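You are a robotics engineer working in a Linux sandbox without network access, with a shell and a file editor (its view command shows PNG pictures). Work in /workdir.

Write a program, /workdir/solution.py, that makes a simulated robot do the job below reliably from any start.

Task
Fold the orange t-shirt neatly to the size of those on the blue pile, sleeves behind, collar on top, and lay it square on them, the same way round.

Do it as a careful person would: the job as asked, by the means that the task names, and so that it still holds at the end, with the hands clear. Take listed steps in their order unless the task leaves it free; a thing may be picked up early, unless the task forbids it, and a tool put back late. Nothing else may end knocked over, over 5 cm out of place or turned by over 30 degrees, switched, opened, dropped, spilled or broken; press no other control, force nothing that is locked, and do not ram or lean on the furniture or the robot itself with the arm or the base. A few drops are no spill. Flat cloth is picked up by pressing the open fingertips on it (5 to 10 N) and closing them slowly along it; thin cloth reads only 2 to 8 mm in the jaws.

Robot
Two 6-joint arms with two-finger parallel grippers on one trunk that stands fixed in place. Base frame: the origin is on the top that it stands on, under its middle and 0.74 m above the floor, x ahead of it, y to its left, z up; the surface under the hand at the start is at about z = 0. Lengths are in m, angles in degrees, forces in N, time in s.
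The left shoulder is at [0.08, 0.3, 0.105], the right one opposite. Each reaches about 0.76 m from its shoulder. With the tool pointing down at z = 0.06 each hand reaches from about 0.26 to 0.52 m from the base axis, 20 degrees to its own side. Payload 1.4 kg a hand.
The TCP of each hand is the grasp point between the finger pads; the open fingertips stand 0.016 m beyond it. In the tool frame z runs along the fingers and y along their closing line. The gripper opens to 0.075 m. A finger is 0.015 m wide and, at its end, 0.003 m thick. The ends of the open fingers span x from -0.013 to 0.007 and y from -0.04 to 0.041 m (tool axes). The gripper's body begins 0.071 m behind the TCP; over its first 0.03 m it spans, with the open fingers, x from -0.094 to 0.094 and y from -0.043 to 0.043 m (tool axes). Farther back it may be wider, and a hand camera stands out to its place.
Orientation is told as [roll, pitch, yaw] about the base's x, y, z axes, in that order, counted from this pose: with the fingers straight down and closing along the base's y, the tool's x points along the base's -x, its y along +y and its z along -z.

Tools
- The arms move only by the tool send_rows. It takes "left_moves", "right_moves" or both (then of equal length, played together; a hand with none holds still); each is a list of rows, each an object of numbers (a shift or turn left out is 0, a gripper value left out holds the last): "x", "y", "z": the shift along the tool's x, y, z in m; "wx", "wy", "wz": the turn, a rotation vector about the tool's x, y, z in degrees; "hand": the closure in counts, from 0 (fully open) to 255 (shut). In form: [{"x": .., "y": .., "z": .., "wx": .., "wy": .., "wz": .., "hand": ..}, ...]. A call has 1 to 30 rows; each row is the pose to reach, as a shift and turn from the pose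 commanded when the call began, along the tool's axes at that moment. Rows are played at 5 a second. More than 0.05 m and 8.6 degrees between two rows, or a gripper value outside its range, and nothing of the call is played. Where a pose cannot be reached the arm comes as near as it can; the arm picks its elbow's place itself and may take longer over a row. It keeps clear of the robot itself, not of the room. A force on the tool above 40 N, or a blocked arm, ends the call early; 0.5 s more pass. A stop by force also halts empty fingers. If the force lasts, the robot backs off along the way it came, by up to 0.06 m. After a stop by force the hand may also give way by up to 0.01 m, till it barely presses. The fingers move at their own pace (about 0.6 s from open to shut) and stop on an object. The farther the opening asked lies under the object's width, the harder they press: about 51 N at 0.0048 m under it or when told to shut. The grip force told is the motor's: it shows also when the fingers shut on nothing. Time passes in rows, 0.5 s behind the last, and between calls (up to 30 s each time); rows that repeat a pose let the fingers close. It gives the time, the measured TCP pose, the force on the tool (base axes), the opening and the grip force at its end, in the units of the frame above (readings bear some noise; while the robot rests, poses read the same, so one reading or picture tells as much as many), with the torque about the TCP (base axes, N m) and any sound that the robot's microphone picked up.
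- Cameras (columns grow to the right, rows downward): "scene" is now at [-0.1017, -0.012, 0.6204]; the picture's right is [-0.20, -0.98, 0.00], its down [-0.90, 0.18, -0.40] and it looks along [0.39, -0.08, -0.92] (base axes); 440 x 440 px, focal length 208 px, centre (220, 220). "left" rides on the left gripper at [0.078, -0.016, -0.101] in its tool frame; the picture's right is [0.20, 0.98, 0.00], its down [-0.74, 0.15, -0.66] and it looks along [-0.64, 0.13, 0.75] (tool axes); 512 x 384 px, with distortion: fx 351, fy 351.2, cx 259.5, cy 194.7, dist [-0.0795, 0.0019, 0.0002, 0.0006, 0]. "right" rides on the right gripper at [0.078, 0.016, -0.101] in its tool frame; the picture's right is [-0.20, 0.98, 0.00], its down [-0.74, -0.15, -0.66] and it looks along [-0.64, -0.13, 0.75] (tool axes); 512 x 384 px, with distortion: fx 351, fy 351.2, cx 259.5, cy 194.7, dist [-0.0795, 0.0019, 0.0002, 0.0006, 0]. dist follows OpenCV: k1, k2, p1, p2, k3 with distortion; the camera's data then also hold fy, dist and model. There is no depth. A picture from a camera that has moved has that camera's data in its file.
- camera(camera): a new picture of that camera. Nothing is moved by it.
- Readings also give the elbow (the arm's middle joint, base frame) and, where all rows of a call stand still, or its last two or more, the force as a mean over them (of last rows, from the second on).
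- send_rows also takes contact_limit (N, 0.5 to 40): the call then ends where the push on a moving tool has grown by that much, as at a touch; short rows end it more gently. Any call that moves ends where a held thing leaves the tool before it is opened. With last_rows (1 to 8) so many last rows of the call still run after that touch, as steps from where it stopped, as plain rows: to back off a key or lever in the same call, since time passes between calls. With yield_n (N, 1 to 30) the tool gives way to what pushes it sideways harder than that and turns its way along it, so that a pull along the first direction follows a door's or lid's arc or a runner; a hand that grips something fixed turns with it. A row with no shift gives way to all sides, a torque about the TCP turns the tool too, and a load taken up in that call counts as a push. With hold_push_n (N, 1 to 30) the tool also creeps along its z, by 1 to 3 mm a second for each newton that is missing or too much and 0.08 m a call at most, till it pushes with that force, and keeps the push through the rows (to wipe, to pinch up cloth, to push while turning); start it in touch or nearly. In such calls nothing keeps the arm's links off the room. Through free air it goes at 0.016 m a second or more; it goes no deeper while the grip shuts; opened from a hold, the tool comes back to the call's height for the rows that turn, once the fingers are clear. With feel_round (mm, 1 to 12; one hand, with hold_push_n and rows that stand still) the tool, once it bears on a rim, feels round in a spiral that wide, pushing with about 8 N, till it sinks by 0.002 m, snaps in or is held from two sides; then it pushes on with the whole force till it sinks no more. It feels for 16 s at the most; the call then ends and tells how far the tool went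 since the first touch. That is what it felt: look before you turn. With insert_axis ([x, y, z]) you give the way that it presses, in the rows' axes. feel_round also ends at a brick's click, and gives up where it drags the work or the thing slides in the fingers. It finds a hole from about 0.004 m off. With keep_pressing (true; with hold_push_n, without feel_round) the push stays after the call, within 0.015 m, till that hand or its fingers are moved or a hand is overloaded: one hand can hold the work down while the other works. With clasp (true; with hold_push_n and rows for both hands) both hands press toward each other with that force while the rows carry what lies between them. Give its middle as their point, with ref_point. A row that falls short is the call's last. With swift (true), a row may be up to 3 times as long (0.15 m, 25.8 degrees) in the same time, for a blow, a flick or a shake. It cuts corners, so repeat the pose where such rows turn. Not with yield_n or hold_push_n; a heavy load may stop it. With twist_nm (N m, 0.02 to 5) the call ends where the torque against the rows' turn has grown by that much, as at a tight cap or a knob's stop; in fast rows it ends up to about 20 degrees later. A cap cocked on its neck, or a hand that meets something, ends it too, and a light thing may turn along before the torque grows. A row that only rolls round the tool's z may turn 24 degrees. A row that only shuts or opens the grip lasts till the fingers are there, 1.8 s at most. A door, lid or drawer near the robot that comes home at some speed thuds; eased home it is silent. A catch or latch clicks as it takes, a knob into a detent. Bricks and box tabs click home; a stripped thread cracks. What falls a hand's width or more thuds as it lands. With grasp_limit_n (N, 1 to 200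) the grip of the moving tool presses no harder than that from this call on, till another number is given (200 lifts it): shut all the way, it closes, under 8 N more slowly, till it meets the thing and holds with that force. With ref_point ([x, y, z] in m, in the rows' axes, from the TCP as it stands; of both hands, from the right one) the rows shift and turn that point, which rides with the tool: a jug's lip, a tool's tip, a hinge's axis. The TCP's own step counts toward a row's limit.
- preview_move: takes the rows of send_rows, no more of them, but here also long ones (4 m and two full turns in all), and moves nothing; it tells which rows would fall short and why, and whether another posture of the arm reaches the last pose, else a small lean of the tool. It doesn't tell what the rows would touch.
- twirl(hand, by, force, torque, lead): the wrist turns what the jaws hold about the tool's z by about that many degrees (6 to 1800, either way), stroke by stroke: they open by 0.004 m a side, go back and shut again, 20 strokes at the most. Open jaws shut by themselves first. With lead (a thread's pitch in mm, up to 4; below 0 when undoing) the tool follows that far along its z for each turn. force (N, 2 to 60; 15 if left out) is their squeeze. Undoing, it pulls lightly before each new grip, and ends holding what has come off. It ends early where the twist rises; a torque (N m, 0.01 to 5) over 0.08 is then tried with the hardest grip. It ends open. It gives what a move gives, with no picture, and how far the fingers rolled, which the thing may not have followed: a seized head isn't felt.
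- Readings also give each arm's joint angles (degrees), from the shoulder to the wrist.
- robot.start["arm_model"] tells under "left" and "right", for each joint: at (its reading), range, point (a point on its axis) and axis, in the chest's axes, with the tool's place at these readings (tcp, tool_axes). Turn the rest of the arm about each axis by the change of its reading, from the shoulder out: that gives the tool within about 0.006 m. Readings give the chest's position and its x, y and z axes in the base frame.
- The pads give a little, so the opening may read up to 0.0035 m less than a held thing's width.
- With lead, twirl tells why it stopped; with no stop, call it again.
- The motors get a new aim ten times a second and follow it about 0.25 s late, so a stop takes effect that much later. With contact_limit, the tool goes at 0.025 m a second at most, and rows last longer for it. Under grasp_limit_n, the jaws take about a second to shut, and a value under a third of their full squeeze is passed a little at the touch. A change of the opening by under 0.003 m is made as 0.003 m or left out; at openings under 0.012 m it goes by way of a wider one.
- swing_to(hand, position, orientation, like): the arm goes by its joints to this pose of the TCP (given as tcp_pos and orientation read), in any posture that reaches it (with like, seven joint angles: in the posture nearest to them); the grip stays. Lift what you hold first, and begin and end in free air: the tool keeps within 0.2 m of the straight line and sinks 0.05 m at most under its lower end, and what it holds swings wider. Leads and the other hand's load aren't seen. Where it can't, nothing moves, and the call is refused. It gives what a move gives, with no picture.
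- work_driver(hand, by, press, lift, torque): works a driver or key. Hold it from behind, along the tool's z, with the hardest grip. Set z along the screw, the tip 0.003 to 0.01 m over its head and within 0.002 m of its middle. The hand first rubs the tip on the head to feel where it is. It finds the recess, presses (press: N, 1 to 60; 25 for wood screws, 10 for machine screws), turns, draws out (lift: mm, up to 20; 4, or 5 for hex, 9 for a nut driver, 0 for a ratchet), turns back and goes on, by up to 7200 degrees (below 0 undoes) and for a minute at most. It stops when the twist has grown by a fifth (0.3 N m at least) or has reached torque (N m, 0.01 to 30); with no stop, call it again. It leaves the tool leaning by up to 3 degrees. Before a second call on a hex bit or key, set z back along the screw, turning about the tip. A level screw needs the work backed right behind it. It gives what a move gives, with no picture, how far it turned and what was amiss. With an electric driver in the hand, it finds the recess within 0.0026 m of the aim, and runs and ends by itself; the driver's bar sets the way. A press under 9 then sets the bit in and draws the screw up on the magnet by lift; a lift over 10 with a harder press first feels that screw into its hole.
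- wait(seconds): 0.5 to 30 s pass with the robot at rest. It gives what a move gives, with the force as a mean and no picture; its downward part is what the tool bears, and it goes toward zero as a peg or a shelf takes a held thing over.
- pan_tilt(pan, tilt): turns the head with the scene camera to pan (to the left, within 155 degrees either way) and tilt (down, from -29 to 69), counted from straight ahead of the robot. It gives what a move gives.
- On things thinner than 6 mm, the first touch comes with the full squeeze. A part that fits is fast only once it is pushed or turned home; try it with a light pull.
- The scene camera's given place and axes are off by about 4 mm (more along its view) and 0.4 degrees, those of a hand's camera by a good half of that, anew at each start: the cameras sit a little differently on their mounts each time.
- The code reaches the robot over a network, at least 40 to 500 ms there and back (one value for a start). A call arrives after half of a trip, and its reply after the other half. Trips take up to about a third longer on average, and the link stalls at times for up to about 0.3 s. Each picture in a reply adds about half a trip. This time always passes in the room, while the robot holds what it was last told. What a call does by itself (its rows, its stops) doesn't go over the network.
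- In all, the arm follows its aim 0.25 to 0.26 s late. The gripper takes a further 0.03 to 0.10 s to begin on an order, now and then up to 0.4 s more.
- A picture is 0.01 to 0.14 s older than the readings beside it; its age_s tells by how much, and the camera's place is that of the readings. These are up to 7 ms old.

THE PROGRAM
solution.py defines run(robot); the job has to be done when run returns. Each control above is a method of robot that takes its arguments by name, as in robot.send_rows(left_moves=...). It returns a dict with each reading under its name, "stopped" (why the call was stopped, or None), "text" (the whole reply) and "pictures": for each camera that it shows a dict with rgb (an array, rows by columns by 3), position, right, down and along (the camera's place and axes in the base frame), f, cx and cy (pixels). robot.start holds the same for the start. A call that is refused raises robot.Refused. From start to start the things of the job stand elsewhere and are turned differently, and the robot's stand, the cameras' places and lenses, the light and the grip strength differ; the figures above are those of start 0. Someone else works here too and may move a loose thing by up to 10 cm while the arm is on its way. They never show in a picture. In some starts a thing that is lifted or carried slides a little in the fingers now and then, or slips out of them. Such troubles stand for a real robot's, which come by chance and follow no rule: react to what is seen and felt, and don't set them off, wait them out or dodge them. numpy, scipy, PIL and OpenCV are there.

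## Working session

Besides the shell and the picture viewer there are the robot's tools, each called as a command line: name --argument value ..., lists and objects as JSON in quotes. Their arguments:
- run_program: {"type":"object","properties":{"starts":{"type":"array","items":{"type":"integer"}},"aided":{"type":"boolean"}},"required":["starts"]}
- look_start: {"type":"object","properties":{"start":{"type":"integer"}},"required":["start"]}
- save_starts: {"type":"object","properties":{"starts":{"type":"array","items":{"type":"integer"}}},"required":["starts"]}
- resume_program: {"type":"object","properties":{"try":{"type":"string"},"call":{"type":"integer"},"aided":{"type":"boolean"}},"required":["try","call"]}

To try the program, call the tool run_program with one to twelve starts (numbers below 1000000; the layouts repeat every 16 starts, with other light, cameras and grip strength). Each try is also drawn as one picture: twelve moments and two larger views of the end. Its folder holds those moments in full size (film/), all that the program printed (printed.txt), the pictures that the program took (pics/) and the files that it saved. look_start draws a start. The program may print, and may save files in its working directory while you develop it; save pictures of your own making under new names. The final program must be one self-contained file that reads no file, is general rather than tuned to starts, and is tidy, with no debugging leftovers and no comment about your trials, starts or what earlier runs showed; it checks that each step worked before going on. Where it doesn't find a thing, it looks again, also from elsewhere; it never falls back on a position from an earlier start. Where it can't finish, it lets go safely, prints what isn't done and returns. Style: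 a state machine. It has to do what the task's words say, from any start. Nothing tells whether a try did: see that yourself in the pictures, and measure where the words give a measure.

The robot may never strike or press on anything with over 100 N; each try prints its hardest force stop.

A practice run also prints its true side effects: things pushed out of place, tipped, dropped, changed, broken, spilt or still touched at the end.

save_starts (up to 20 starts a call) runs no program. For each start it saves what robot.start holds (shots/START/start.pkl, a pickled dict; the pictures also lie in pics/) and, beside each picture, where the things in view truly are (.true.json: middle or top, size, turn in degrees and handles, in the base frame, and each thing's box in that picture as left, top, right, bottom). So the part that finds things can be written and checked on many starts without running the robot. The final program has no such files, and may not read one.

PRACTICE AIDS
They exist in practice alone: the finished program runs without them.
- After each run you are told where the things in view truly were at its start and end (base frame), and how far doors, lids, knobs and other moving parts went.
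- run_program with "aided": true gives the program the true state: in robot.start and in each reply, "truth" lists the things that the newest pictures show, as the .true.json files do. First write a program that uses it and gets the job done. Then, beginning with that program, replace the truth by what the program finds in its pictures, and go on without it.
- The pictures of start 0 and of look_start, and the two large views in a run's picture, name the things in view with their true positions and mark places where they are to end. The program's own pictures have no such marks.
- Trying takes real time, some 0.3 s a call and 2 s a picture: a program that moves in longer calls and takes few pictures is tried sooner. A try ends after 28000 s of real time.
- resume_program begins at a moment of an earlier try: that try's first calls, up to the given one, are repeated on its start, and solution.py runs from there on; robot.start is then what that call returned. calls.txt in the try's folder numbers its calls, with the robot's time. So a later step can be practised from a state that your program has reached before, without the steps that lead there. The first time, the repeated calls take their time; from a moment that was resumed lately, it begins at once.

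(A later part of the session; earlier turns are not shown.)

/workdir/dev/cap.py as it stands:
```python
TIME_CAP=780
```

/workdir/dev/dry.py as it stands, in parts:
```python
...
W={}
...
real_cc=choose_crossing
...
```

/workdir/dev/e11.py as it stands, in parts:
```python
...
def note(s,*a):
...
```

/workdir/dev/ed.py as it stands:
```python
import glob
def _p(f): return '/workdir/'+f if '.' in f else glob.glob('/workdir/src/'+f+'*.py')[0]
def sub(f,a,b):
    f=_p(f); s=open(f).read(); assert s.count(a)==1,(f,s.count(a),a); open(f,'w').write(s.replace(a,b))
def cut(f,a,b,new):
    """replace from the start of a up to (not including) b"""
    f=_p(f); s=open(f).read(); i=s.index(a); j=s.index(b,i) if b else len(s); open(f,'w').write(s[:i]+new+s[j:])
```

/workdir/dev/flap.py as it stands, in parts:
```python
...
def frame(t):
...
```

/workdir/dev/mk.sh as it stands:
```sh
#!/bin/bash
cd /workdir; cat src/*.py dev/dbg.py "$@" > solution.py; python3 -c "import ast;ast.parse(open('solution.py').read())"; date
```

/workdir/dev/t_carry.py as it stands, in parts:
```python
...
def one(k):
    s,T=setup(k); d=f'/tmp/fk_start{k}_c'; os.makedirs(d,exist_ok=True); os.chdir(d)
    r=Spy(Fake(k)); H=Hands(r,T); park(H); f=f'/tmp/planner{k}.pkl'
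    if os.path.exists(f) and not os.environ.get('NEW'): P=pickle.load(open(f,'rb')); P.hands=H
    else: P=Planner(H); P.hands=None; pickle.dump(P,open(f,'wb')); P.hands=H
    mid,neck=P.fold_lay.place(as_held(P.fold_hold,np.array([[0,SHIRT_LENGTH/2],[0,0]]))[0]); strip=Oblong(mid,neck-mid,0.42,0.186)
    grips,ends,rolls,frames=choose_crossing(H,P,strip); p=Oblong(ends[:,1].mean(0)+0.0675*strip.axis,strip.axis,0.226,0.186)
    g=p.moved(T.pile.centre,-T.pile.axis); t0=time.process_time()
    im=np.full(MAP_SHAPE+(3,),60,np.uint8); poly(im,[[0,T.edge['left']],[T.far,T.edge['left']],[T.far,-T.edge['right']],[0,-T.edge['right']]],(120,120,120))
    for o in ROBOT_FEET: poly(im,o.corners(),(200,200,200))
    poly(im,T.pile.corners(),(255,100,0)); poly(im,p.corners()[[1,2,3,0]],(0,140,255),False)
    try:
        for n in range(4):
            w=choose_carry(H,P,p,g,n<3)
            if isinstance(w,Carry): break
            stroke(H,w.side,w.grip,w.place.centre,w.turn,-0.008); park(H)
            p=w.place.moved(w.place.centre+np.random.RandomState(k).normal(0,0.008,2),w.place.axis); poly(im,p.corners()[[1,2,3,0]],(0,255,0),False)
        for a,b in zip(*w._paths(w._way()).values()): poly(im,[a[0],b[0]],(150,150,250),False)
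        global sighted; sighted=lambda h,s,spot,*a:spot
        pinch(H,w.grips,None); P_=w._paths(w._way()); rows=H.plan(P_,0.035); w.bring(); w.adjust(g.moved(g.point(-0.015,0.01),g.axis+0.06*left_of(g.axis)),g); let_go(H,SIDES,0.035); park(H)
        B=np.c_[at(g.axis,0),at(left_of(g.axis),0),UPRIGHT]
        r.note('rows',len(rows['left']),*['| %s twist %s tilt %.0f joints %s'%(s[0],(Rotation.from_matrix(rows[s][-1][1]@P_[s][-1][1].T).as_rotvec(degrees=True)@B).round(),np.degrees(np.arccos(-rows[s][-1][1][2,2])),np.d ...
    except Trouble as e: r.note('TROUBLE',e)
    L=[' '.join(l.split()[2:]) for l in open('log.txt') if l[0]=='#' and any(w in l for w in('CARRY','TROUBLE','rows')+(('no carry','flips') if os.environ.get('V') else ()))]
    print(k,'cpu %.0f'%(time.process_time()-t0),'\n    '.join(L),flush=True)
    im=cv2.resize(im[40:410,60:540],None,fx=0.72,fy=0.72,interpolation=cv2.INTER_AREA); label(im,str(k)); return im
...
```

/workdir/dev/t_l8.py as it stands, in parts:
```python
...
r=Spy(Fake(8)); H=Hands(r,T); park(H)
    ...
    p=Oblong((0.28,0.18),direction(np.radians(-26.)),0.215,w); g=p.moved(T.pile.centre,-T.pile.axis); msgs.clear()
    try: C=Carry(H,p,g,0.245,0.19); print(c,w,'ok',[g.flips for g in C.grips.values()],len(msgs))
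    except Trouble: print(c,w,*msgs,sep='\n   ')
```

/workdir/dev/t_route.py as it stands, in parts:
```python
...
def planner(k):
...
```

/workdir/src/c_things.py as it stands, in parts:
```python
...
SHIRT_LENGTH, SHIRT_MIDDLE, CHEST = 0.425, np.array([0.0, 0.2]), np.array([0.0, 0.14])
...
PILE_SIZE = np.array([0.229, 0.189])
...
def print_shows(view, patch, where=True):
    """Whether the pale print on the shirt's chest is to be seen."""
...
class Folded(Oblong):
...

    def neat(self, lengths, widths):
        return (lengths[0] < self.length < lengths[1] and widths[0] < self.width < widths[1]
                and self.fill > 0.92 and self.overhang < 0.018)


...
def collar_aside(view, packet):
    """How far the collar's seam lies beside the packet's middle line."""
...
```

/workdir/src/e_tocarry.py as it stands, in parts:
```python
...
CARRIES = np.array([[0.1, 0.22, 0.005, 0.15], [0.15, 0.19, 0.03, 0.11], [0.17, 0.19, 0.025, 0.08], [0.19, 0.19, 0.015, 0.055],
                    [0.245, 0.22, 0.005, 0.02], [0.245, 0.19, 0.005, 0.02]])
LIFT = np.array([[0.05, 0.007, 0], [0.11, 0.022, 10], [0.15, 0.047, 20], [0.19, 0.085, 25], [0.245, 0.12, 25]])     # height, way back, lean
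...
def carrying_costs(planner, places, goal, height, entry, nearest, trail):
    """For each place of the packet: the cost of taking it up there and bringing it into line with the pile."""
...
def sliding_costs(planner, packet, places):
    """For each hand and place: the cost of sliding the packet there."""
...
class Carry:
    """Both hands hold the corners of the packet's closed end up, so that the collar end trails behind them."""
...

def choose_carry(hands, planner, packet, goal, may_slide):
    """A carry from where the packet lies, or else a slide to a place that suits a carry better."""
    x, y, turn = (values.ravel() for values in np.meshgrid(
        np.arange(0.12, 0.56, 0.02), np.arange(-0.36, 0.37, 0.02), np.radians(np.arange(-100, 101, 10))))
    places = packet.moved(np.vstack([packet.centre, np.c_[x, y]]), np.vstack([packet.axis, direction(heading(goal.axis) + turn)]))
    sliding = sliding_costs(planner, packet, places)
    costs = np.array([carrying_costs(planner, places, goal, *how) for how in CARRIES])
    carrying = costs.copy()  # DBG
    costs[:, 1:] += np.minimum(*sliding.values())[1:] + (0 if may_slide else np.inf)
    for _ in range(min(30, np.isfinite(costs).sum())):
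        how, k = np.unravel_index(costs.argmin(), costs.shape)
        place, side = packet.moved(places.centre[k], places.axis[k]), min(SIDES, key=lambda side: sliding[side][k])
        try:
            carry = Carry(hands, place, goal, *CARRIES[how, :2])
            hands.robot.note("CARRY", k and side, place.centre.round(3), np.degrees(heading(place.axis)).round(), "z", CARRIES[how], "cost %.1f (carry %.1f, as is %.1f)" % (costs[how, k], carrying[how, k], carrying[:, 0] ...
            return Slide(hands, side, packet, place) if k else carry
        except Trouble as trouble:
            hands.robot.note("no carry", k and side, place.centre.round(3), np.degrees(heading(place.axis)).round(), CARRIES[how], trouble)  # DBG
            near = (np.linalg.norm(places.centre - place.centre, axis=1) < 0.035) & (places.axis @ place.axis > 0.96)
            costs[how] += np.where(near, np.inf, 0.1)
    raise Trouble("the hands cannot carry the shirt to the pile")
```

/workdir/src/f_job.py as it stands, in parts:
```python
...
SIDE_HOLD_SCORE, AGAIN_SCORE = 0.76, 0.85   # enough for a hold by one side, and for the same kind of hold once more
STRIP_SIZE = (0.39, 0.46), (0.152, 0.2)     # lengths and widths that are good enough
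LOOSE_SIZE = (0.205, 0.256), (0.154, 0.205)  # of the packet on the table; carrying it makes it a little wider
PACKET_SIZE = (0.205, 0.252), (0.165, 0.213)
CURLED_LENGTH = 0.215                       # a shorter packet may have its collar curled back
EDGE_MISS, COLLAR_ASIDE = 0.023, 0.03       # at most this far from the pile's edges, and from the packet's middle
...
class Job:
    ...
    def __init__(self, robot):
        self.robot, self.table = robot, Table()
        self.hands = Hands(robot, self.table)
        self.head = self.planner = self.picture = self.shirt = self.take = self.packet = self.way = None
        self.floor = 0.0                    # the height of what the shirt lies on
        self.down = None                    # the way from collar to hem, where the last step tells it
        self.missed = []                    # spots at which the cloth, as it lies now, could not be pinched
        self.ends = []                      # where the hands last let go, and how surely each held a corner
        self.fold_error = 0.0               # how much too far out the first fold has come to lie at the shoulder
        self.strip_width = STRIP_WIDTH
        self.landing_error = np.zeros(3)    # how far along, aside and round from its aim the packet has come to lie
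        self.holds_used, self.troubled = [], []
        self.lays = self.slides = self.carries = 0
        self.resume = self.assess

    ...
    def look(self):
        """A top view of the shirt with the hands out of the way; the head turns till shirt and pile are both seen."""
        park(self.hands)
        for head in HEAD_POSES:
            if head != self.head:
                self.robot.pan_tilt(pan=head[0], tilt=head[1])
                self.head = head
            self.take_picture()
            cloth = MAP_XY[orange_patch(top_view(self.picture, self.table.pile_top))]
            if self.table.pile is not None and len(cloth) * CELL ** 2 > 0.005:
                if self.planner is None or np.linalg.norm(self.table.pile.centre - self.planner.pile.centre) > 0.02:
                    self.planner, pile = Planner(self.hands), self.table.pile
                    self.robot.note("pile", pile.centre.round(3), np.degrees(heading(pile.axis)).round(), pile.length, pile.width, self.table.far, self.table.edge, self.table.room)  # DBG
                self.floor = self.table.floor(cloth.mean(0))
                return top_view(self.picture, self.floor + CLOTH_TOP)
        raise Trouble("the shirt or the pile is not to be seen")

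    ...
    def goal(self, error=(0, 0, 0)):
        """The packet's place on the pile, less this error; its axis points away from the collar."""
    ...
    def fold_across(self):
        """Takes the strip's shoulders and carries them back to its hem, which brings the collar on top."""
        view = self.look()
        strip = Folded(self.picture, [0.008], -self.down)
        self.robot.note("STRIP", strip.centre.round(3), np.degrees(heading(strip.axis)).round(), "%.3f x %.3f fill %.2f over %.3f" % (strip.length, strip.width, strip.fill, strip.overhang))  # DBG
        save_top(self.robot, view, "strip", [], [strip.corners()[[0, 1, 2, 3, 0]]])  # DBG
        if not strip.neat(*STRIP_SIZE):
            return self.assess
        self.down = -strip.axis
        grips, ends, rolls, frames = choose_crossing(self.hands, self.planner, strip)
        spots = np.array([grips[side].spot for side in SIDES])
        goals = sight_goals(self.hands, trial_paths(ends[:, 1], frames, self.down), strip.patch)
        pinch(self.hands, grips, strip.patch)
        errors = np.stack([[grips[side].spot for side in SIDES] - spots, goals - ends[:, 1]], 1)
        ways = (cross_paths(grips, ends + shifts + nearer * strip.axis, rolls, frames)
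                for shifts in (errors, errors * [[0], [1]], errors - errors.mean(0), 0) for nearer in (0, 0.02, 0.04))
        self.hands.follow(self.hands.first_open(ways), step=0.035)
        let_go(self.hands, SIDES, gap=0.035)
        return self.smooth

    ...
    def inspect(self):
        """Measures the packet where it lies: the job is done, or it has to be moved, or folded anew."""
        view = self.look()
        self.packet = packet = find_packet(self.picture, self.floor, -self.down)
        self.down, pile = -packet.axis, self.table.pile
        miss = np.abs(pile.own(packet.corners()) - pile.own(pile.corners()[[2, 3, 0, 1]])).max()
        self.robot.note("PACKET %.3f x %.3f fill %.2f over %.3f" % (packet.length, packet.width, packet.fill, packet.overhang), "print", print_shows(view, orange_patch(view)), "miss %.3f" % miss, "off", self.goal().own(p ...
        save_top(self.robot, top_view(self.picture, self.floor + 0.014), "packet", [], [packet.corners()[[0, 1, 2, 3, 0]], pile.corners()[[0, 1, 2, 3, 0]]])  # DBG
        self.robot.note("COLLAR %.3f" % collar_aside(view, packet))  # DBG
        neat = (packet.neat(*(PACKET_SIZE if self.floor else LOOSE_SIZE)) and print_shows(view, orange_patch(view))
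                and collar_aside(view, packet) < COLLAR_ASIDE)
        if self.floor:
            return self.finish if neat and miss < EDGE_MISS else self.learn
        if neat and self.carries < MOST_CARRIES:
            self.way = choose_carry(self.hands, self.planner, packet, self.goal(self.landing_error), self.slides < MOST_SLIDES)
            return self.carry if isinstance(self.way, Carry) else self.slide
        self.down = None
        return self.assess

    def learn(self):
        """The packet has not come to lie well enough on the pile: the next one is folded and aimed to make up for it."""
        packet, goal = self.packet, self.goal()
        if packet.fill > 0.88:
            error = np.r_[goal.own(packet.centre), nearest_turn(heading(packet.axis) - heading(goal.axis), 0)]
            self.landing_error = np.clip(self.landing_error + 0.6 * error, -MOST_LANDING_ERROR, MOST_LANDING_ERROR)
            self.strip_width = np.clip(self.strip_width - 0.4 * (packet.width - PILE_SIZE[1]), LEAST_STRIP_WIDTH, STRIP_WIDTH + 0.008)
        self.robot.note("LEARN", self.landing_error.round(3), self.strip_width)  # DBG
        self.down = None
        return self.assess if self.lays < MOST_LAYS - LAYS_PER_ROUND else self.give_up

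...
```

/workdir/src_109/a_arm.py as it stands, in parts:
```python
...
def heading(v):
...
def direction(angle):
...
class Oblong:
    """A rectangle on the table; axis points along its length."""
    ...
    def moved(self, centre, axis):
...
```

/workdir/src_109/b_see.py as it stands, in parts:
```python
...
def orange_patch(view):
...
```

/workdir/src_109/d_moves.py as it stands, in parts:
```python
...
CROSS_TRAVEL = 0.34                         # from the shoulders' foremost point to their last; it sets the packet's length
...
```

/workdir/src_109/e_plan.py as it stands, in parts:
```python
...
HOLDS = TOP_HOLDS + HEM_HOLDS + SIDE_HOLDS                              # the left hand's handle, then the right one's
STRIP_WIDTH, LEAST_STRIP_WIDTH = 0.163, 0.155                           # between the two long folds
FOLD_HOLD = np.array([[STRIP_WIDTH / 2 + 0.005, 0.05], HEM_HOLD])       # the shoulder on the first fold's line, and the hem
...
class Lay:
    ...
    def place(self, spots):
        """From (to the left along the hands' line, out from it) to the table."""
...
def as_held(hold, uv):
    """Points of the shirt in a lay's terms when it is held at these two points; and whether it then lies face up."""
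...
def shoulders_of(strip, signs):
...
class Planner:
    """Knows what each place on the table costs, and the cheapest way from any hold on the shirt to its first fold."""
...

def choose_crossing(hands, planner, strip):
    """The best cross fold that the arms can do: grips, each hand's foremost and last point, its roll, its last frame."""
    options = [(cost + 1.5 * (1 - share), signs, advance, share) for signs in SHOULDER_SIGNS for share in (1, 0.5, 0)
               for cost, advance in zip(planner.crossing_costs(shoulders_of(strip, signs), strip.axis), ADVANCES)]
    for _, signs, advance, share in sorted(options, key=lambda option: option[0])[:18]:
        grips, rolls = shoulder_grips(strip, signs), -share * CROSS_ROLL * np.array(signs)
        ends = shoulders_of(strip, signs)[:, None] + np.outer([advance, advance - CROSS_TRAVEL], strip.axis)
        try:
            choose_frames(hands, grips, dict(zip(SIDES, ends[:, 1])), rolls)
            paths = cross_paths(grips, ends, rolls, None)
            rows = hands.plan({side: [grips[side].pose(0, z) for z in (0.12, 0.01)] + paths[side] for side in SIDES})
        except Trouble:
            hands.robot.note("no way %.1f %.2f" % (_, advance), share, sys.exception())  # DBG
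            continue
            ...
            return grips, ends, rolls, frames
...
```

```bash
cd /workdir; python3 - <<'E'
exec(open('dev/ed.py').read())
sub('e_plan',"STRIP_WIDTH, LEAST_STRIP_WIDTH = 0.163, 0.155                           # between the two long folds",
             "STRIP_WIDTH, LEAST_STRIP_WIDTH = 0.163, 0.142                           # between the two long folds")
sub('e_plan',"def choose_crossing(hands, planner, strip):\n    \"\"\"The best cross fold that the arms can do: grips, each hand's foremost and last point, its roll, its last frame.\"\"\"",
 "def choose_crossing(hands, planner, strip, farther):\n    \"\"\"The best cross fold that the arms can do: grips, each hand's foremost and last point, its roll, its last frame.\"\"\"")
sub('e_plan',"""        ends = shoulders_of(strip, signs)[:, None] + np.outer([advance, advance - CROSS_TRAVEL], strip.axis)
""","""        foremost = advance + farther + 0.3 * max(advance - 0.13, 0)
        ends = shoulders_of(strip, signs)[:, None] + np.outer([foremost, advance - CROSS_TRAVEL], strip.axis)
""")
sub('e_tocarry',"""[0.245, 0.22, 0.005, 0.02], [0.245, 0.19, 0.005, 0.02]])""","""[0.245, 0.22, 0.005, 0.02], [0.245, 0.19, 0.005, 0.02], [0.245, 0.175, 0.005, 0.02], [0.245, 0.16, 0.005, 0.02]])
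NARROWER = (0.1, 0.245), (0.0, 0.017)       # by that height: the shirt is folded narrower, as its flaps will give more""")
cut('e_tocarry','def choose_carry(','    carrying = costs.copy()','''def carry_options(planner, packet, goal):
    """Places for the packet, its own the first; the cost of each hand's slide to each, and of each carry from each."""
    x, y, turn = (values.ravel() for values in np.meshgrid(
        np.arange(0.12, 0.56, 0.02), np.arange(-0.36, 0.37, 0.02), np.radians(np.arange(-100, 101, 10))))
    places = packet.moved(np.vstack([packet.centre, np.c_[x, y]]), np.vstack([packet.axis, direction(heading(goal.axis) + turn)]))
    sliding = sliding_costs(planner, packet, places)
    costs = np.array([carrying_costs(planner, places, goal, *how) for how in CARRIES])
    costs[:, 1:] += np.minimum(*sliding.values())[1:]
    return places, sliding, costs


def suitable_strip_width(planner):
    """For the carry that is to be expected from where the shirt will be folded."""
    centre, neck = planner.fold_lay.place(as_held(planner.fold_hold, np.array([[0, SHIRT_LENGTH / 3], [0, 0]]))[0])
    packet = Oblong(centre, neck - centre, *PILE_SIZE)
    costs = carry_options(planner, packet, packet.moved(planner.pile.centre, -planner.pile.axis))[2]
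    return STRIP_WIDTH - np.interp(CARRIES[costs.min(1).argmin(), 0], *NARROWER)


def choose_carry(hands, planner, packet, goal, may_slide):
    """A carry from where the packet lies, or else a slide to a place that suits a carry better."""
    places, sliding, costs = carry_options(planner, packet, goal)
''')
sub('e_tocarry',"""    costs[:, 1:] += np.minimum(*sliding.values())[1:] + (0 if may_slide else np.inf)
""","""    costs[:, 1:] += 0 if may_slide else np.inf
""")
sub('f_job',"""                    self.planner, pile = Planner(self.hands), self.table.pile
""","""                    self.planner = Planner(self.hands)
                    self.strip_width = suitable_strip_width(self.planner)
                    pile = self.table.pile  # DBG
                    self.robot.note("WIDTH", self.strip_width)  # DBG
""")
sub('f_job',"""        self.strip_width = STRIP_WIDTH
""","""        self.strip_width = STRIP_WIDTH
        self.shortfall = 0.0                # how much too short the packet has come out of the cross fold
""")
sub('f_job',"choose_crossing(self.hands, self.planner, strip)","choose_crossing(self.hands, self.planner, strip, 2 * self.shortfall)")
sub('f_job',"""STRIP_SIZE = (0.39, 0.46), (0.152, 0.2)     # lengths and widths that are good enough
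LOOSE_SIZE = (0.205, 0.256), (0.154, 0.205)  # of the packet on the table; carrying it makes it a little wider
PACKET_SIZE = (0.205, 0.252), (0.165, 0.213)
""","""STRIP_LENGTHS, PACKET_LENGTHS, PACKET_WIDTHS = (0.39, 0.46), (0.205, 0.252), (0.165, 0.213)     # these are good enough
LOOSE_WIDTHS = np.array([-0.01, 0.04])      # and so is this on the table, beyond the width between the folds
OVERHANG, LOOSE_OVERHANG = 0.018, 0.028
""")
sub('f_job',"if not strip.neat(*STRIP_SIZE):","if not strip.neat(STRIP_LENGTHS, self.strip_width + LOOSE_WIDTHS, LOOSE_OVERHANG):")
sub('f_job',"""        neat = (packet.neat(*(PACKET_SIZE if self.floor else LOOSE_SIZE)) and print_shows(view, orange_patch(view))
                and collar_aside(view, packet) < COLLAR_ASIDE)
""","""        limits = (PACKET_WIDTHS, OVERHANG) if self.floor else (self.strip_width + LOOSE_WIDTHS, LOOSE_OVERHANG)
        neat = packet.neat(PACKET_LENGTHS, *limits) and print_shows(view, orange_patch(view)) and collar_aside(view, packet) < COLLAR_ASIDE
""")
sub('c_things',"""    def neat(self, lengths, widths):
        return (lengths[0] < self.length < lengths[1] and widths[0] < self.width < widths[1]
                and self.fill > 0.92 and self.overhang < 0.018)
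""","""    def neat(self, lengths, widths, overhang):
        return (lengths[0] < self.length < lengths[1] and widths[0] < self.width < widths[1]
                and self.fill > 0.92 and self.overhang < overhang)
""")
sub('f_job',"""LEAST_STRIP_WIDTH, STRIP_WIDTH + 0.008)
""","""LEAST_STRIP_WIDTH, STRIP_WIDTH + 0.008)
            self.shortfall = np.clip(self.shortfall + 0.5 * (PILE_SIZE[0] - packet.length), -0.01, 0.015)
""")
sub('f_job',"self.landing_error.round(3), self.strip_width)","self.landing_error.round(3), self.strip_width, self.shortfall)")
sub('dev/t_carry.py',"grips,ends,rolls,frames=choose_crossing(H,P,strip); p=Oblong(ends[:,1].mean(0)+0.0675*strip.axis,strip.axis,0.226,0.186)","W=suitable_strip_width(P); strip.width=W+0.01; r.note('rows W',W); grips,ends,rolls,frames=choose_crossing(H,P,strip,0); p=Oblong(ends[:,1].mean(0)+0.0675*strip.axis,strip.axis,0.226,W+0.017)")
sub('dev/t_carry.py',"('CARRY','TROUBLE','rows')","('CARRY','TROUBLE','rows','crossing','no way')")
sub('dev/t_l8.py',"    try: C=Carry(H,p,g,0.245,0.19); print(c,w,'ok',[g.flips for g in C.grips.values()],len(msgs))\n    except Trouble: print(c,w,*msgs,sep='\\n   ')","    for e in (0.19,0.175,0.16):\n      try: C=Carry(H,p,g,0.245,e); print(c,w,e,'ok',[g.flips for g in C.grips.values()],len(msgs)); break\n      except Trouble: print(c,w,e,'no')")
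E
grep -n "PACKET_SIZE\|STRIP_SIZE\|LOOSE_SIZE" src/*; time python3 dev/t_l8.py; time python3 dev/t_carry.py 2>&1 | cut -c1-230
```

```text
(0.215, -0.115) 0.19 0.19 no
(0.215, -0.115) 0.19 0.175 ok [[90], [-90]] 8
(0.215, -0.115) 0.179 0.19 ok [[90], [-90]] 3
(0.215, -0.115) 0.16 0.19 ok [[90], [-90]] 3
(0.22, -0.11) 0.19 0.19 ok [[90], [-90]] 3
(0.22, -0.11) 0.179 0.19 ok [[90], [-90]] 3
(0.22, -0.11) 0.16 0.19 ok [[90], [-90]] 3
(0.226, -0.108) 0.19 0.19 ok [[90], [-90]] 3
(0.226, -0.108) 0.179 0.19 ok [[90], [-90]] 3
(0.226, -0.108) 0.16 0.19 ok [[90], [-90]] 3
1 cpu 13 rows W 0.163
    crossing cost 0.7 advance 0.22 room 0.034 (-1, 1) tilts [25, 19, 34, 14] rolls [68, -72] q6 [-28, 24, -48, 111]
    CARRY left [0.24 0.08] -39.0 z [0.1 0.22 0.005 0.15 ] cost 2.3 (carry 2.3, as is 22.9) tilts [17, 17] tries 0
    CARRY 0 [0.253 0.075] -39.0 z [0.1 0.22 0.005 0.15 ] cost 0.6 (carry 0.6, as is 0.6) tilts [23, 17] tries 0
    rows 26 | l twist [-12. -33. -11.] tilt 37 joints [ 52. -26. -114.] | r twist [ 2. -10. 0.] tilt 20 joints [ 74. 20. -54.] turning [84, 63]
0 cpu 15 rows W 0.163
    crossing cost 0.7 advance 0.19 room 0.030 (-1, 1) tilts [25, 10, 36, 10] rolls [63, -74] q6 [-23, 21, -113, 46]
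    CARRY left [0.52 0.08] 170.0 z [0.1 0.22 0.005 0.15 ] cost 2.8 (carry 2.8, as is 5.5) tilts [19, 21] tries 0
    CARRY 0 [0.534 0.083] 170.0 z [0.1 0.22 0.005 0.15 ] cost 0.9 (carry 0.9, as is 0.9) tilts [19, 21] tries 0
    rows 35 | l twist [-18. -35. -58.] tilt 38 joints [ 84. -4. -24.] | r twist [0. 0. 0.] tilt 24 joints [ 47. 11. -77.] turning [158, 102]
2 cpu 14 rows W 0.163
    crossing cost 0.9 advance 0.19 room 0.034 (-1, 1) tilts [25, 19, 34, 18] rolls [67, -66] q6 [-17, 29, -42, 113]
    CARRY left [0.24 0.08] -42.0 z [0.1 0.22 0.005 0.15 ] cost 2.6 (carry 2.6, as is 23.2) tilts [17, 15] tries 0
    CARRY 0 [0.237 0.08 ] -42.0 z [0.1 0.22 0.005 0.15 ] cost 1.0 (carry 1.0, as is 1.0) tilts [20, 26] tries 0
    rows 26 | l twist [-26. -21. 2.] tilt 44 joints [ 64. -40. -111.] | r twist [ 1. -10. 0.] tilt 27 joints [ 63. 27. -58.] turning [94, 67]
3 cpu 17 rows W 0.163
    crossing cost 1.7 advance 0.16 room 0.033 (-1, 1) tilts [26, 19, 35, 20] rolls [67, -60] q6 [-49, 41, -37, 113]
    CARRY left [0.26 0.12] -49.0 z [0.1 0.22 0.005 0.15 ] cost 2.7 (carry 2.7, as is 24.5) tilts [17, 12] tries 0
    CARRY 0 [0.274 0.123] -49.0 z [0.1 0.22 0.005 0.15 ] cost 1.6 (carry 1.6, as is 1.6) tilts [17, 12] tries 0
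    rows 28 | l twist [-22. -16. -22.] tilt 36 joints [ 72. -35. -114.] | r twist [ 6. -19. -0.] tilt 16 joints [ 63. 15. -77.] turning [111, 88]
5 cpu 12 rows W 0.163
    crossing cost 0.8 advance 0.19 room 0.031 (-1, 1) tilts [25, 20, 25, 17] rolls [71, -65] q6 [-33, 28, -59, 113]
    CARRY left [0.24 0.06] -43.0 z [0.1 0.22 0.005 0.15 ] cost 2.5 (carry 2.5, as is 22.7) tilts [21, 13] tries 0
    CARRY 0 [0.244 0.057] -43.0 z [0.1 0.22 0.005 0.15 ] cost 1.0 (carry 1.0, as is 1.0) tilts [17, 17] tries 0
    rows 27 | l twist [-10. -37. -23.] tilt 32 joints [ 58. -20. -114.] | r twist [ 2. -10. -0.] tilt 19 joints [ 53. 16. -22.] turning [64, 84]
4 cpu 17 rows W 0.163
    crossing cost 0.6 advance 0.16 room 0.030 (-1, 1) tilts [25, 10, 36, 10] rolls [66, -74] q6 [-21, 19, -113, 48]
    CARRY left [0.44 0.08] 162.0 z [0.1 0.22 0.005 0.15 ] cost 2.1 (carry 2.1, as is 3.0) tilts [10, 16] tries 0
    CARRY 0 [0.44 0.084] 162.0 z [0.1 0.22 0.005 0.15 ] cost 0.5 (carry 0.5, as is 0.5) tilts [13, 12] tries 0
    rows 30 | l twist [-24. -17. 9.] tilt 30 joints [ 65. 27. -48.] | r twist [-31. -36. -2.] tilt 33 joints [ 41. 23. 114.] turning [119, 118]
7 cpu 9 rows W 0.15713793103448276
    crossing cost 0.7 advance 0.13 room 0.033 (-1, 1) tilts [11, 7, 11, 7] rolls [74, -75] q6 [113, 14, 63, 101]
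    CARRY left [ 0.24 -0.02] -35.0 z [0.15 0.19 0.03 0.11] cost 3.9 (carry 3.8, as is 24.9) tilts [40, 9] tries 1
    CARRY 0 [ 0.254 -0.024] -35.0 z [0.15 0.19 0.03 0.11] cost 2.3 (carry 2.3, as is 2.3) tilts [40, 9] tries 0
    rows 31 | l twist [-16. -12. 0.] tilt 57 joints [ 18. -21. -2.] | r twist [-16. -7. 9.] tilt 8 joints [ 76. -8. -48.] turning [95, 128]
6 cpu 15 rows W 0.163
    crossing cost 0.7 advance 0.19 room 0.030 (-1, 1) tilts [6, 26, 6, 24] rolls [74, -51] q6 [-35, 31, -69, 113]
    CARRY left [0.28 0.04] -44.0 z [0.1 0.22 0.005 0.15 ] cost 3.3 (carry 3.3, as is 23.5) tilts [17, 17] tries 0
    CARRY 0 [0.278 0.046] -44.0 z [0.1 0.22 0.005 0.15 ] cost 1.9 (carry 1.9, as is 1.9) tilts [17, 17] tries 0
    rows 27 | l twist [-13. -57. -22.] tilt 49 joints [ 27. -20. -114.] | r twist [ 1. -10. 0.] tilt 18 joints [ 69. 18. -59.] turning [80, 72]
9 cpu 9 rows W 0.163
    crossing cost 1.6 advance 0.19 room 0.029 (-1, 1) tilts [30, 15, 30, 18] rolls [52, -65] q6 [-34, 29, -36, 113]
    CARRY left [0.22 0.12] -29.0 z [0.1 0.22 0.005 0.15 ] cost 2.8 (carry 2.8, as is 23.0) tilts [40, 7] tries 0
    CARRY 0 [0.22 0.118] -29.0 z [0.1 0.22 0.005 0.15 ] cost 1.0 (carry 1.0, as is 1.0) tilts [31, 16] tries 0
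    rows 26 | l twist [ -2. -19. -29.] tilt 31 joints [ 62. -29. -114.] | r twist [ 3. -10. 0.] tilt 19 joints [ 75. 18. -81.] turning [93, 71]
8 cpu 20 rows W 0.14600000000000002
    crossing cost 2.8 advance 0.16 room 0.039 (-1, 1) tilts [31, 7, 34, 37] rolls [56, -78] q6 [113, 22, 85, 103]
    CARRY left [0.32 0.14] -21.0 z [0.245 0.19 0.005 0.02 ] cost 6.4 (carry 6.4, as is 6.6) tilts [40, 13] tries 3
    CARRY 0 [0.321 0.149] -21.0 z [0.245 0.19 0.005 0.02 ] cost 4.7 (carry 4.7, as is 4.4) tilts [40, 13] tries 1
    rows 39 | l twist [0. 0. 0.] tilt 39 joints [ 20. -13. -12.] | r twist [ 1. -10. 0.] tilt 14 joints [ 61. 13. -27.] turning [132, 164]
10 cpu 11 rows W 0.15713793103448276
    crossing cost 1.4 advance 0.19 room 0.028 (-1, 1) tilts [25, 20, 25, 32] rolls [71, -67] q6 [-28, 27, -61, 113]
    CARRY left [0.24 0.1 ] -33.0 z [0.15 0.19 0.03 0.11] cost 3.7 (carry 3.7, as is 23.9) tilts [40, 11] tries 0
    CARRY 0 [0.251 0.106] -33.0 z [0.15 0.19 0.03 0.11] cost 2.6 (carry 2.6, as is 2.6) tilts [40, 9] tries 0
    rows 30 | l twist [-0. -0. 0.] tilt 39 joints [ 46. -29. 13.] | r twist [ 2. -10. 0.] tilt 11 joints [ 67. 11. -25.] turning [72, 103]
12 cpu 15 rows W 0.163
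    crossing cost 0.7 advance 0.19 room 0.030 (-1, 1) tilts [25, 10, 36, 10] rolls [63, -74] q6 [-23, 21, -113, 46]
    CARRY left [0.42 0.04] 165.0 z [0.1 0.22 0.005 0.15 ] cost 2.0 (carry 2.0, as is 2.5) tilts [20, 17] tries 0
    CARRY 0 [0.424 0.035] 165.0 z [0.1 0.22 0.005 0.15 ] cost 0.5 (carry 0.5, as is 0.5) tilts [8, 16] tries 0
    rows 31 | l twist [-22. 8. 24.] tilt 35 joints [ 54. -3. -31.] | r twist [-20. -26. 5.] tilt 19 joints [ 60. 4. 114.] turning [111, 103]
13 cpu 15 rows W 0.14600000000000002
    crossing cost 0.6 advance 0.13 room 0.024 (-1, 1) tilts [3, 3, 8, 3] rolls [75, -65] q6 [112, 34, 59, 113]
    CARRY left [0.24 0. ] -21.0 z [0.245 0.22 0.005 0.02 ] cost 6.3 (carry 6.2, as is 26.9) tilts [40, 13] tries 2
    CARRY 0 [0.234 0.006] -21.0 z [0.245 0.22 0.005 0.02 ] cost 4.4 (carry 4.4, as is 4.4) tilts [40, 13] tries 0
    rows 46 | l twist [-10. -2. 0.] tilt 49 joints [ 14. -7. -20.] | r twist [-4. -9. -0.] tilt 9 joints [ 68. 9. -56.] turning [178, 231]
11 cpu 41 rows W 0.163
    crossing cost 0.7 advance 0.10 room 0.022 (-1, 1) tilts [26, 7, 25, 7] rolls [47, -74] q6 [-40, 46, -113, 77]
    CARRY right [ 0.34 -0.14] 105.0 z [0.1 0.22 0.005 0.15 ] cost 2.0 (carry 2.0, as is 2.7) tilts [8, 35] tries 0
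    CARRY right [ 0.32 -0.12] 95.0 z [0.1 0.22 0.005 0.15 ] cost 2.2 (carry 1.9, as is 0.7) tilts [8, 33] tries 4
    CARRY 0 [ 0.334 -0.122] 95.0 z [0.1 0.22 0.005 0.15 ] cost 0.8 (carry 0.8, as is 0.8) tilts [8, 40] tries 0
    rows 31 | l twist [-59. 18. -17.] tilt 62 joints [ 40. -48. 45.] | r twist [-15. -37. 0.] tilt 65 joints [ 13. -35. 30.] turning [165, 75]
14 cpu 11 rows W 0.163
    crossing cost 0.6 advance 0.19 room 0.030 (-1, 1) tilts [24, 15, 33, 15] rolls [73, -73] q6 [-5, 32, -111, 60]
    CARRY left [0.46 0.02] 166.0 z [0.1 0.22 0.005 0.15 ] cost 2.1 (carry 2.1, as is 5.0) tilts [8, 16] tries 0
    CARRY 0 [0.472 0.021] 166.0 z [0.1 0.22 0.005 0.15 ] cost 0.5 (carry 0.5, as is 0.5) tilts [8, 16] tries 0
    rows 30 | l twist [ -9. -16. -24.] tilt 2 joints [ 71. 1. -27.] | r twist [-19. 6. 0.] tilt 36 joints [ 35. -26. 108.] turning [142, 72]
15 cpu 11 rows W 0.163
    crossing cost 1.0 advance 0.19 room 0.025 (-1, 1) tilts [20, 19, 20, 17] rolls [72, -69] q6 [-29, 25, -55, 113]
    CARRY left [0.24 0.16] -81.0 z [0.1 0.22 0.005 0.15 ] cost 4.2 (carry 4.2, as is 24.4) tilts [9, 31] tries 0
    CARRY 0 [0.238 0.163] -81.0 z [0.1 0.22 0.005 0.15 ] cost 2.9 (carry 2.9, as is 2.9) tilts [9, 31] tries 0
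    rows 40 | l twist [-14. -14. -0.] tilt 24 joints [ 64. -14. -12.] | r twist [ -1. -10. 0.] tilt 31 joints [ 60. 30. -64.] turning [123, 218]
real	0m25.933s
user	0m24.934s
sys	0m1.136s

real	2m38.185s
user	4m47.680s
sys	0m20.406s
```

```bash
cd /workdir; echo "TIME_CAP=720" > dev/cap.py; dev/mk.sh dev/cap.py; cat dev/dry.py | head -50; time python3 dev/dry.py 8:5 13:5 2>&1 | tail -40 | cut -c1-200
```

```text
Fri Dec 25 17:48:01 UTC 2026
# dry run with an ideal shirt: checks that every planned move is within reach.  args layout:hold
import sys,os
sys.path.insert(0,'/workdir/dev')
from fake import Fake
exec(open('/workdir/dev/ld.py').read()); exec(open('/workdir/dev/dbg.py').read())
TIME_CAP=150; MOST_TROUBLES=2
import traceback as tb
_T=Trouble.__init__
def _ti(s,*a): _T(s,*a); s.args=(a[0]+" @"+">".join(f.name+str(f.lineno) for f in tb.extract_stack()[-12:-1] if "src" in f.filename),)
Trouble.__init__=_ti
sighted=lambda h,s,spot,*a:spot
real_lay=Held.lay_down; real_fold=fold_over; real_top=top_view; real_track=track_pile; real_go=let_go; real_stroke=stroke; real_init=Job.__init__
W={}
def draw(P,up):
    v=np.full(MAP_SHAPE+(3,),170,np.uint8); v[filled(W['job'].table.pile.corners())]=(40,80,160); v[filled(P)]=(200,90,40)
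    if up is not None: v[filled(up)]=(230,230,230)
    return v
def init(self,r): real_init(self,r); W['job']=self
Job.__init__=init
top_view=lambda p,h: W['view'] if 'view' in W else real_top(p,h)
track_pile=lambda p,pile,top: pile
PRINT=np.array([[-.02,.12],[.02,.12],[.02,.15],[-.02,.15]])
def lay(self,l,d):
    real_lay(self,l,d); J=W['job']; st=sys._getframe(1).f_code.co_name
    O=SHIRT_OUTLINE
    if st in('spread','put_down'): hold=HANDLES[list(HOLDS[W['h']])]
    elif st=='turn_over': hold=HANDLES[list(J.take.hold)]
    else: hold=J.planner.fold_hold; O=O.copy(); O[:,0]=J.planner.first_side*np.minimum(O[:,0]*J.planner.first_side,0.09)
    P,up=as_held(hold,O); W['view']=draw(l.place(P),l.place(as_held(hold,PRINT)[0]) if up else None); W['l']=l
def taut(self,station,step):
    if len(self.sides)==2:
        self.span=W.get('span',0.42) if step>0.03 else self.span+0.01; self.go([station])
Held.pull_taut=taut; Held.lay_down=lay
def fold(h,i,r):
    real_fold(h,i,r); J=W['job']
    if len(r)==2: O=SHIRT_OUTLINE.copy(); O[:,0]=O[:,0].clip(-.09,.09); W['view']=draw(W['l'].place(as_held(J.planner.fold_hold,O)[0]),None)
fold_over=fold
def show(p): W['p']=p; W['view']=draw(p.corners(),Oblong(p.point(0.03,0),p.axis,0.04,0.04).corners())
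def go(h,sides,gap=0.028):
    if sys._getframe(1).f_code.co_name=='carry': W.setdefault('p0',W['p']); W['trail']=W['job'].way._paths(W['job'].way._way()); show(W['job'].goal())
    elif gap>0.03 and len(sides)==2: a=-W['job'].down; show(Oblong((h.tip('left')+h.tip('right'))[:2]/2+0.0675*a,a,0.225,0.19))
    real_go(h,sides,gap)
let_go=go
def stroke(h,side,grip,end,turn,above):
    real_stroke(h,side,grip,end,turn,above); W.setdefault('p0',W['p'])
    if above<0: show(W['p'].moved(end,direction(heading(W['p'].axis)+turn/1.1))); W['p1']=W['p']
seen_on_pile=lambda p,h,g,t:g.moved(g.point(-0.012,0.008),g.axis+0.04*left_of(g.axis))
real_cc=choose_crossing
def choose_crossing(h,p,s): W['strip']=s; return real_cc(h,p,s)
def one(a):
multiprocessing.pool.RemoteTraceback: 
"""
Traceback (most recent call last):
  File "/workdir/dev/dry.py", line 55, in one
    print(a,'clock',round(f.r['clock']),'cpu %.0f'%(time.process_time()-t0),' '.join(g.split('_')[1] for g in sorted(glob.glob('t*.jpg')) if 'watch' not in g).replace('.jpg',''),'|',L[-2].split()[-1],
                                                                                                                                                                                      ~~~~~~~~~~~~~^^^^
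IndexError: list index out of range
"""

The above exception was the direct cause of the following exception:

Traceback (most recent call last):
  File "/workdir/dev/dry.py", line 69, in <module>
    with mp.Pool(min(os.cpu_count(),8)) as p: grid(p.map(one,sys.argv[1:],1),4)
                                                   ~~~~~^^^^^^^^^^^^^^^^^^^^
IndexError: list index out of range
real	0m27.610s
user	0m45.570s
sys	0m3.274s
```

```bash
cd /workdir; python3 - <<'E'
exec(open('dev/ed.py').read())
sub('dev/dry.py',"def choose_crossing(h,p,s): W['strip']=s; return real_cc(h,p,s)","def choose_crossing(h,p,s,f): W['strip']=s; return real_cc(h,p,s,f)")
sub('dev/dry.py',"O[:,0],0.09)","O[:,0],0.09)") if 0 else None
sub('dev/dry.py',"first_side,0.09)","first_side,J.strip_width/2+0.007)")
sub('dev/dry.py',".clip(-.09,.09)",".clip(-J.strip_width/2-0.006,J.strip_width/2+0.006)")
sub('dev/dry.py',"a,0.225,0.19))","a,0.225,W['job'].strip_width+0.02))")
E
time python3 dev/dry.py 8:5 13:5 2>&1 | tail -40 | cut -c1-300
```

```text
13:5 clock 153 cpu 40 spre turn21 turn30 fold second strip crossed packet packet packet | finish | crossing cost 0.6 advance 0.13 room 0.026 (-1, 1) tilts [3, 3, 8, 3] rolls [75, -65] q6 [112, 35, 60, 113] CARRY left [0.24 0. ] -22.0 z [0.245 0.22 0.005 0.02 ] cost 6.3 (carry 6.2, as is 26.9) tilts 
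8:5 clock 156 cpu 41 spre turn21 turn30 fold second strip crossed packet packet packet | finish | crossing cost 2.6 advance 0.16 room 0.040 (-1, 1) tilts [31, 7, 35, 37] rolls [55, -78] q6 [113, 22, 81, 103] CARRY left [0.32 0.16] -22.0 z [0.245 0.19 0.005 0.02 ] cost 6.3 (carry 6.3, as is 6.6) tilt
real	0m42.149s
user	1m16.687s
sys	0m5.476s
```

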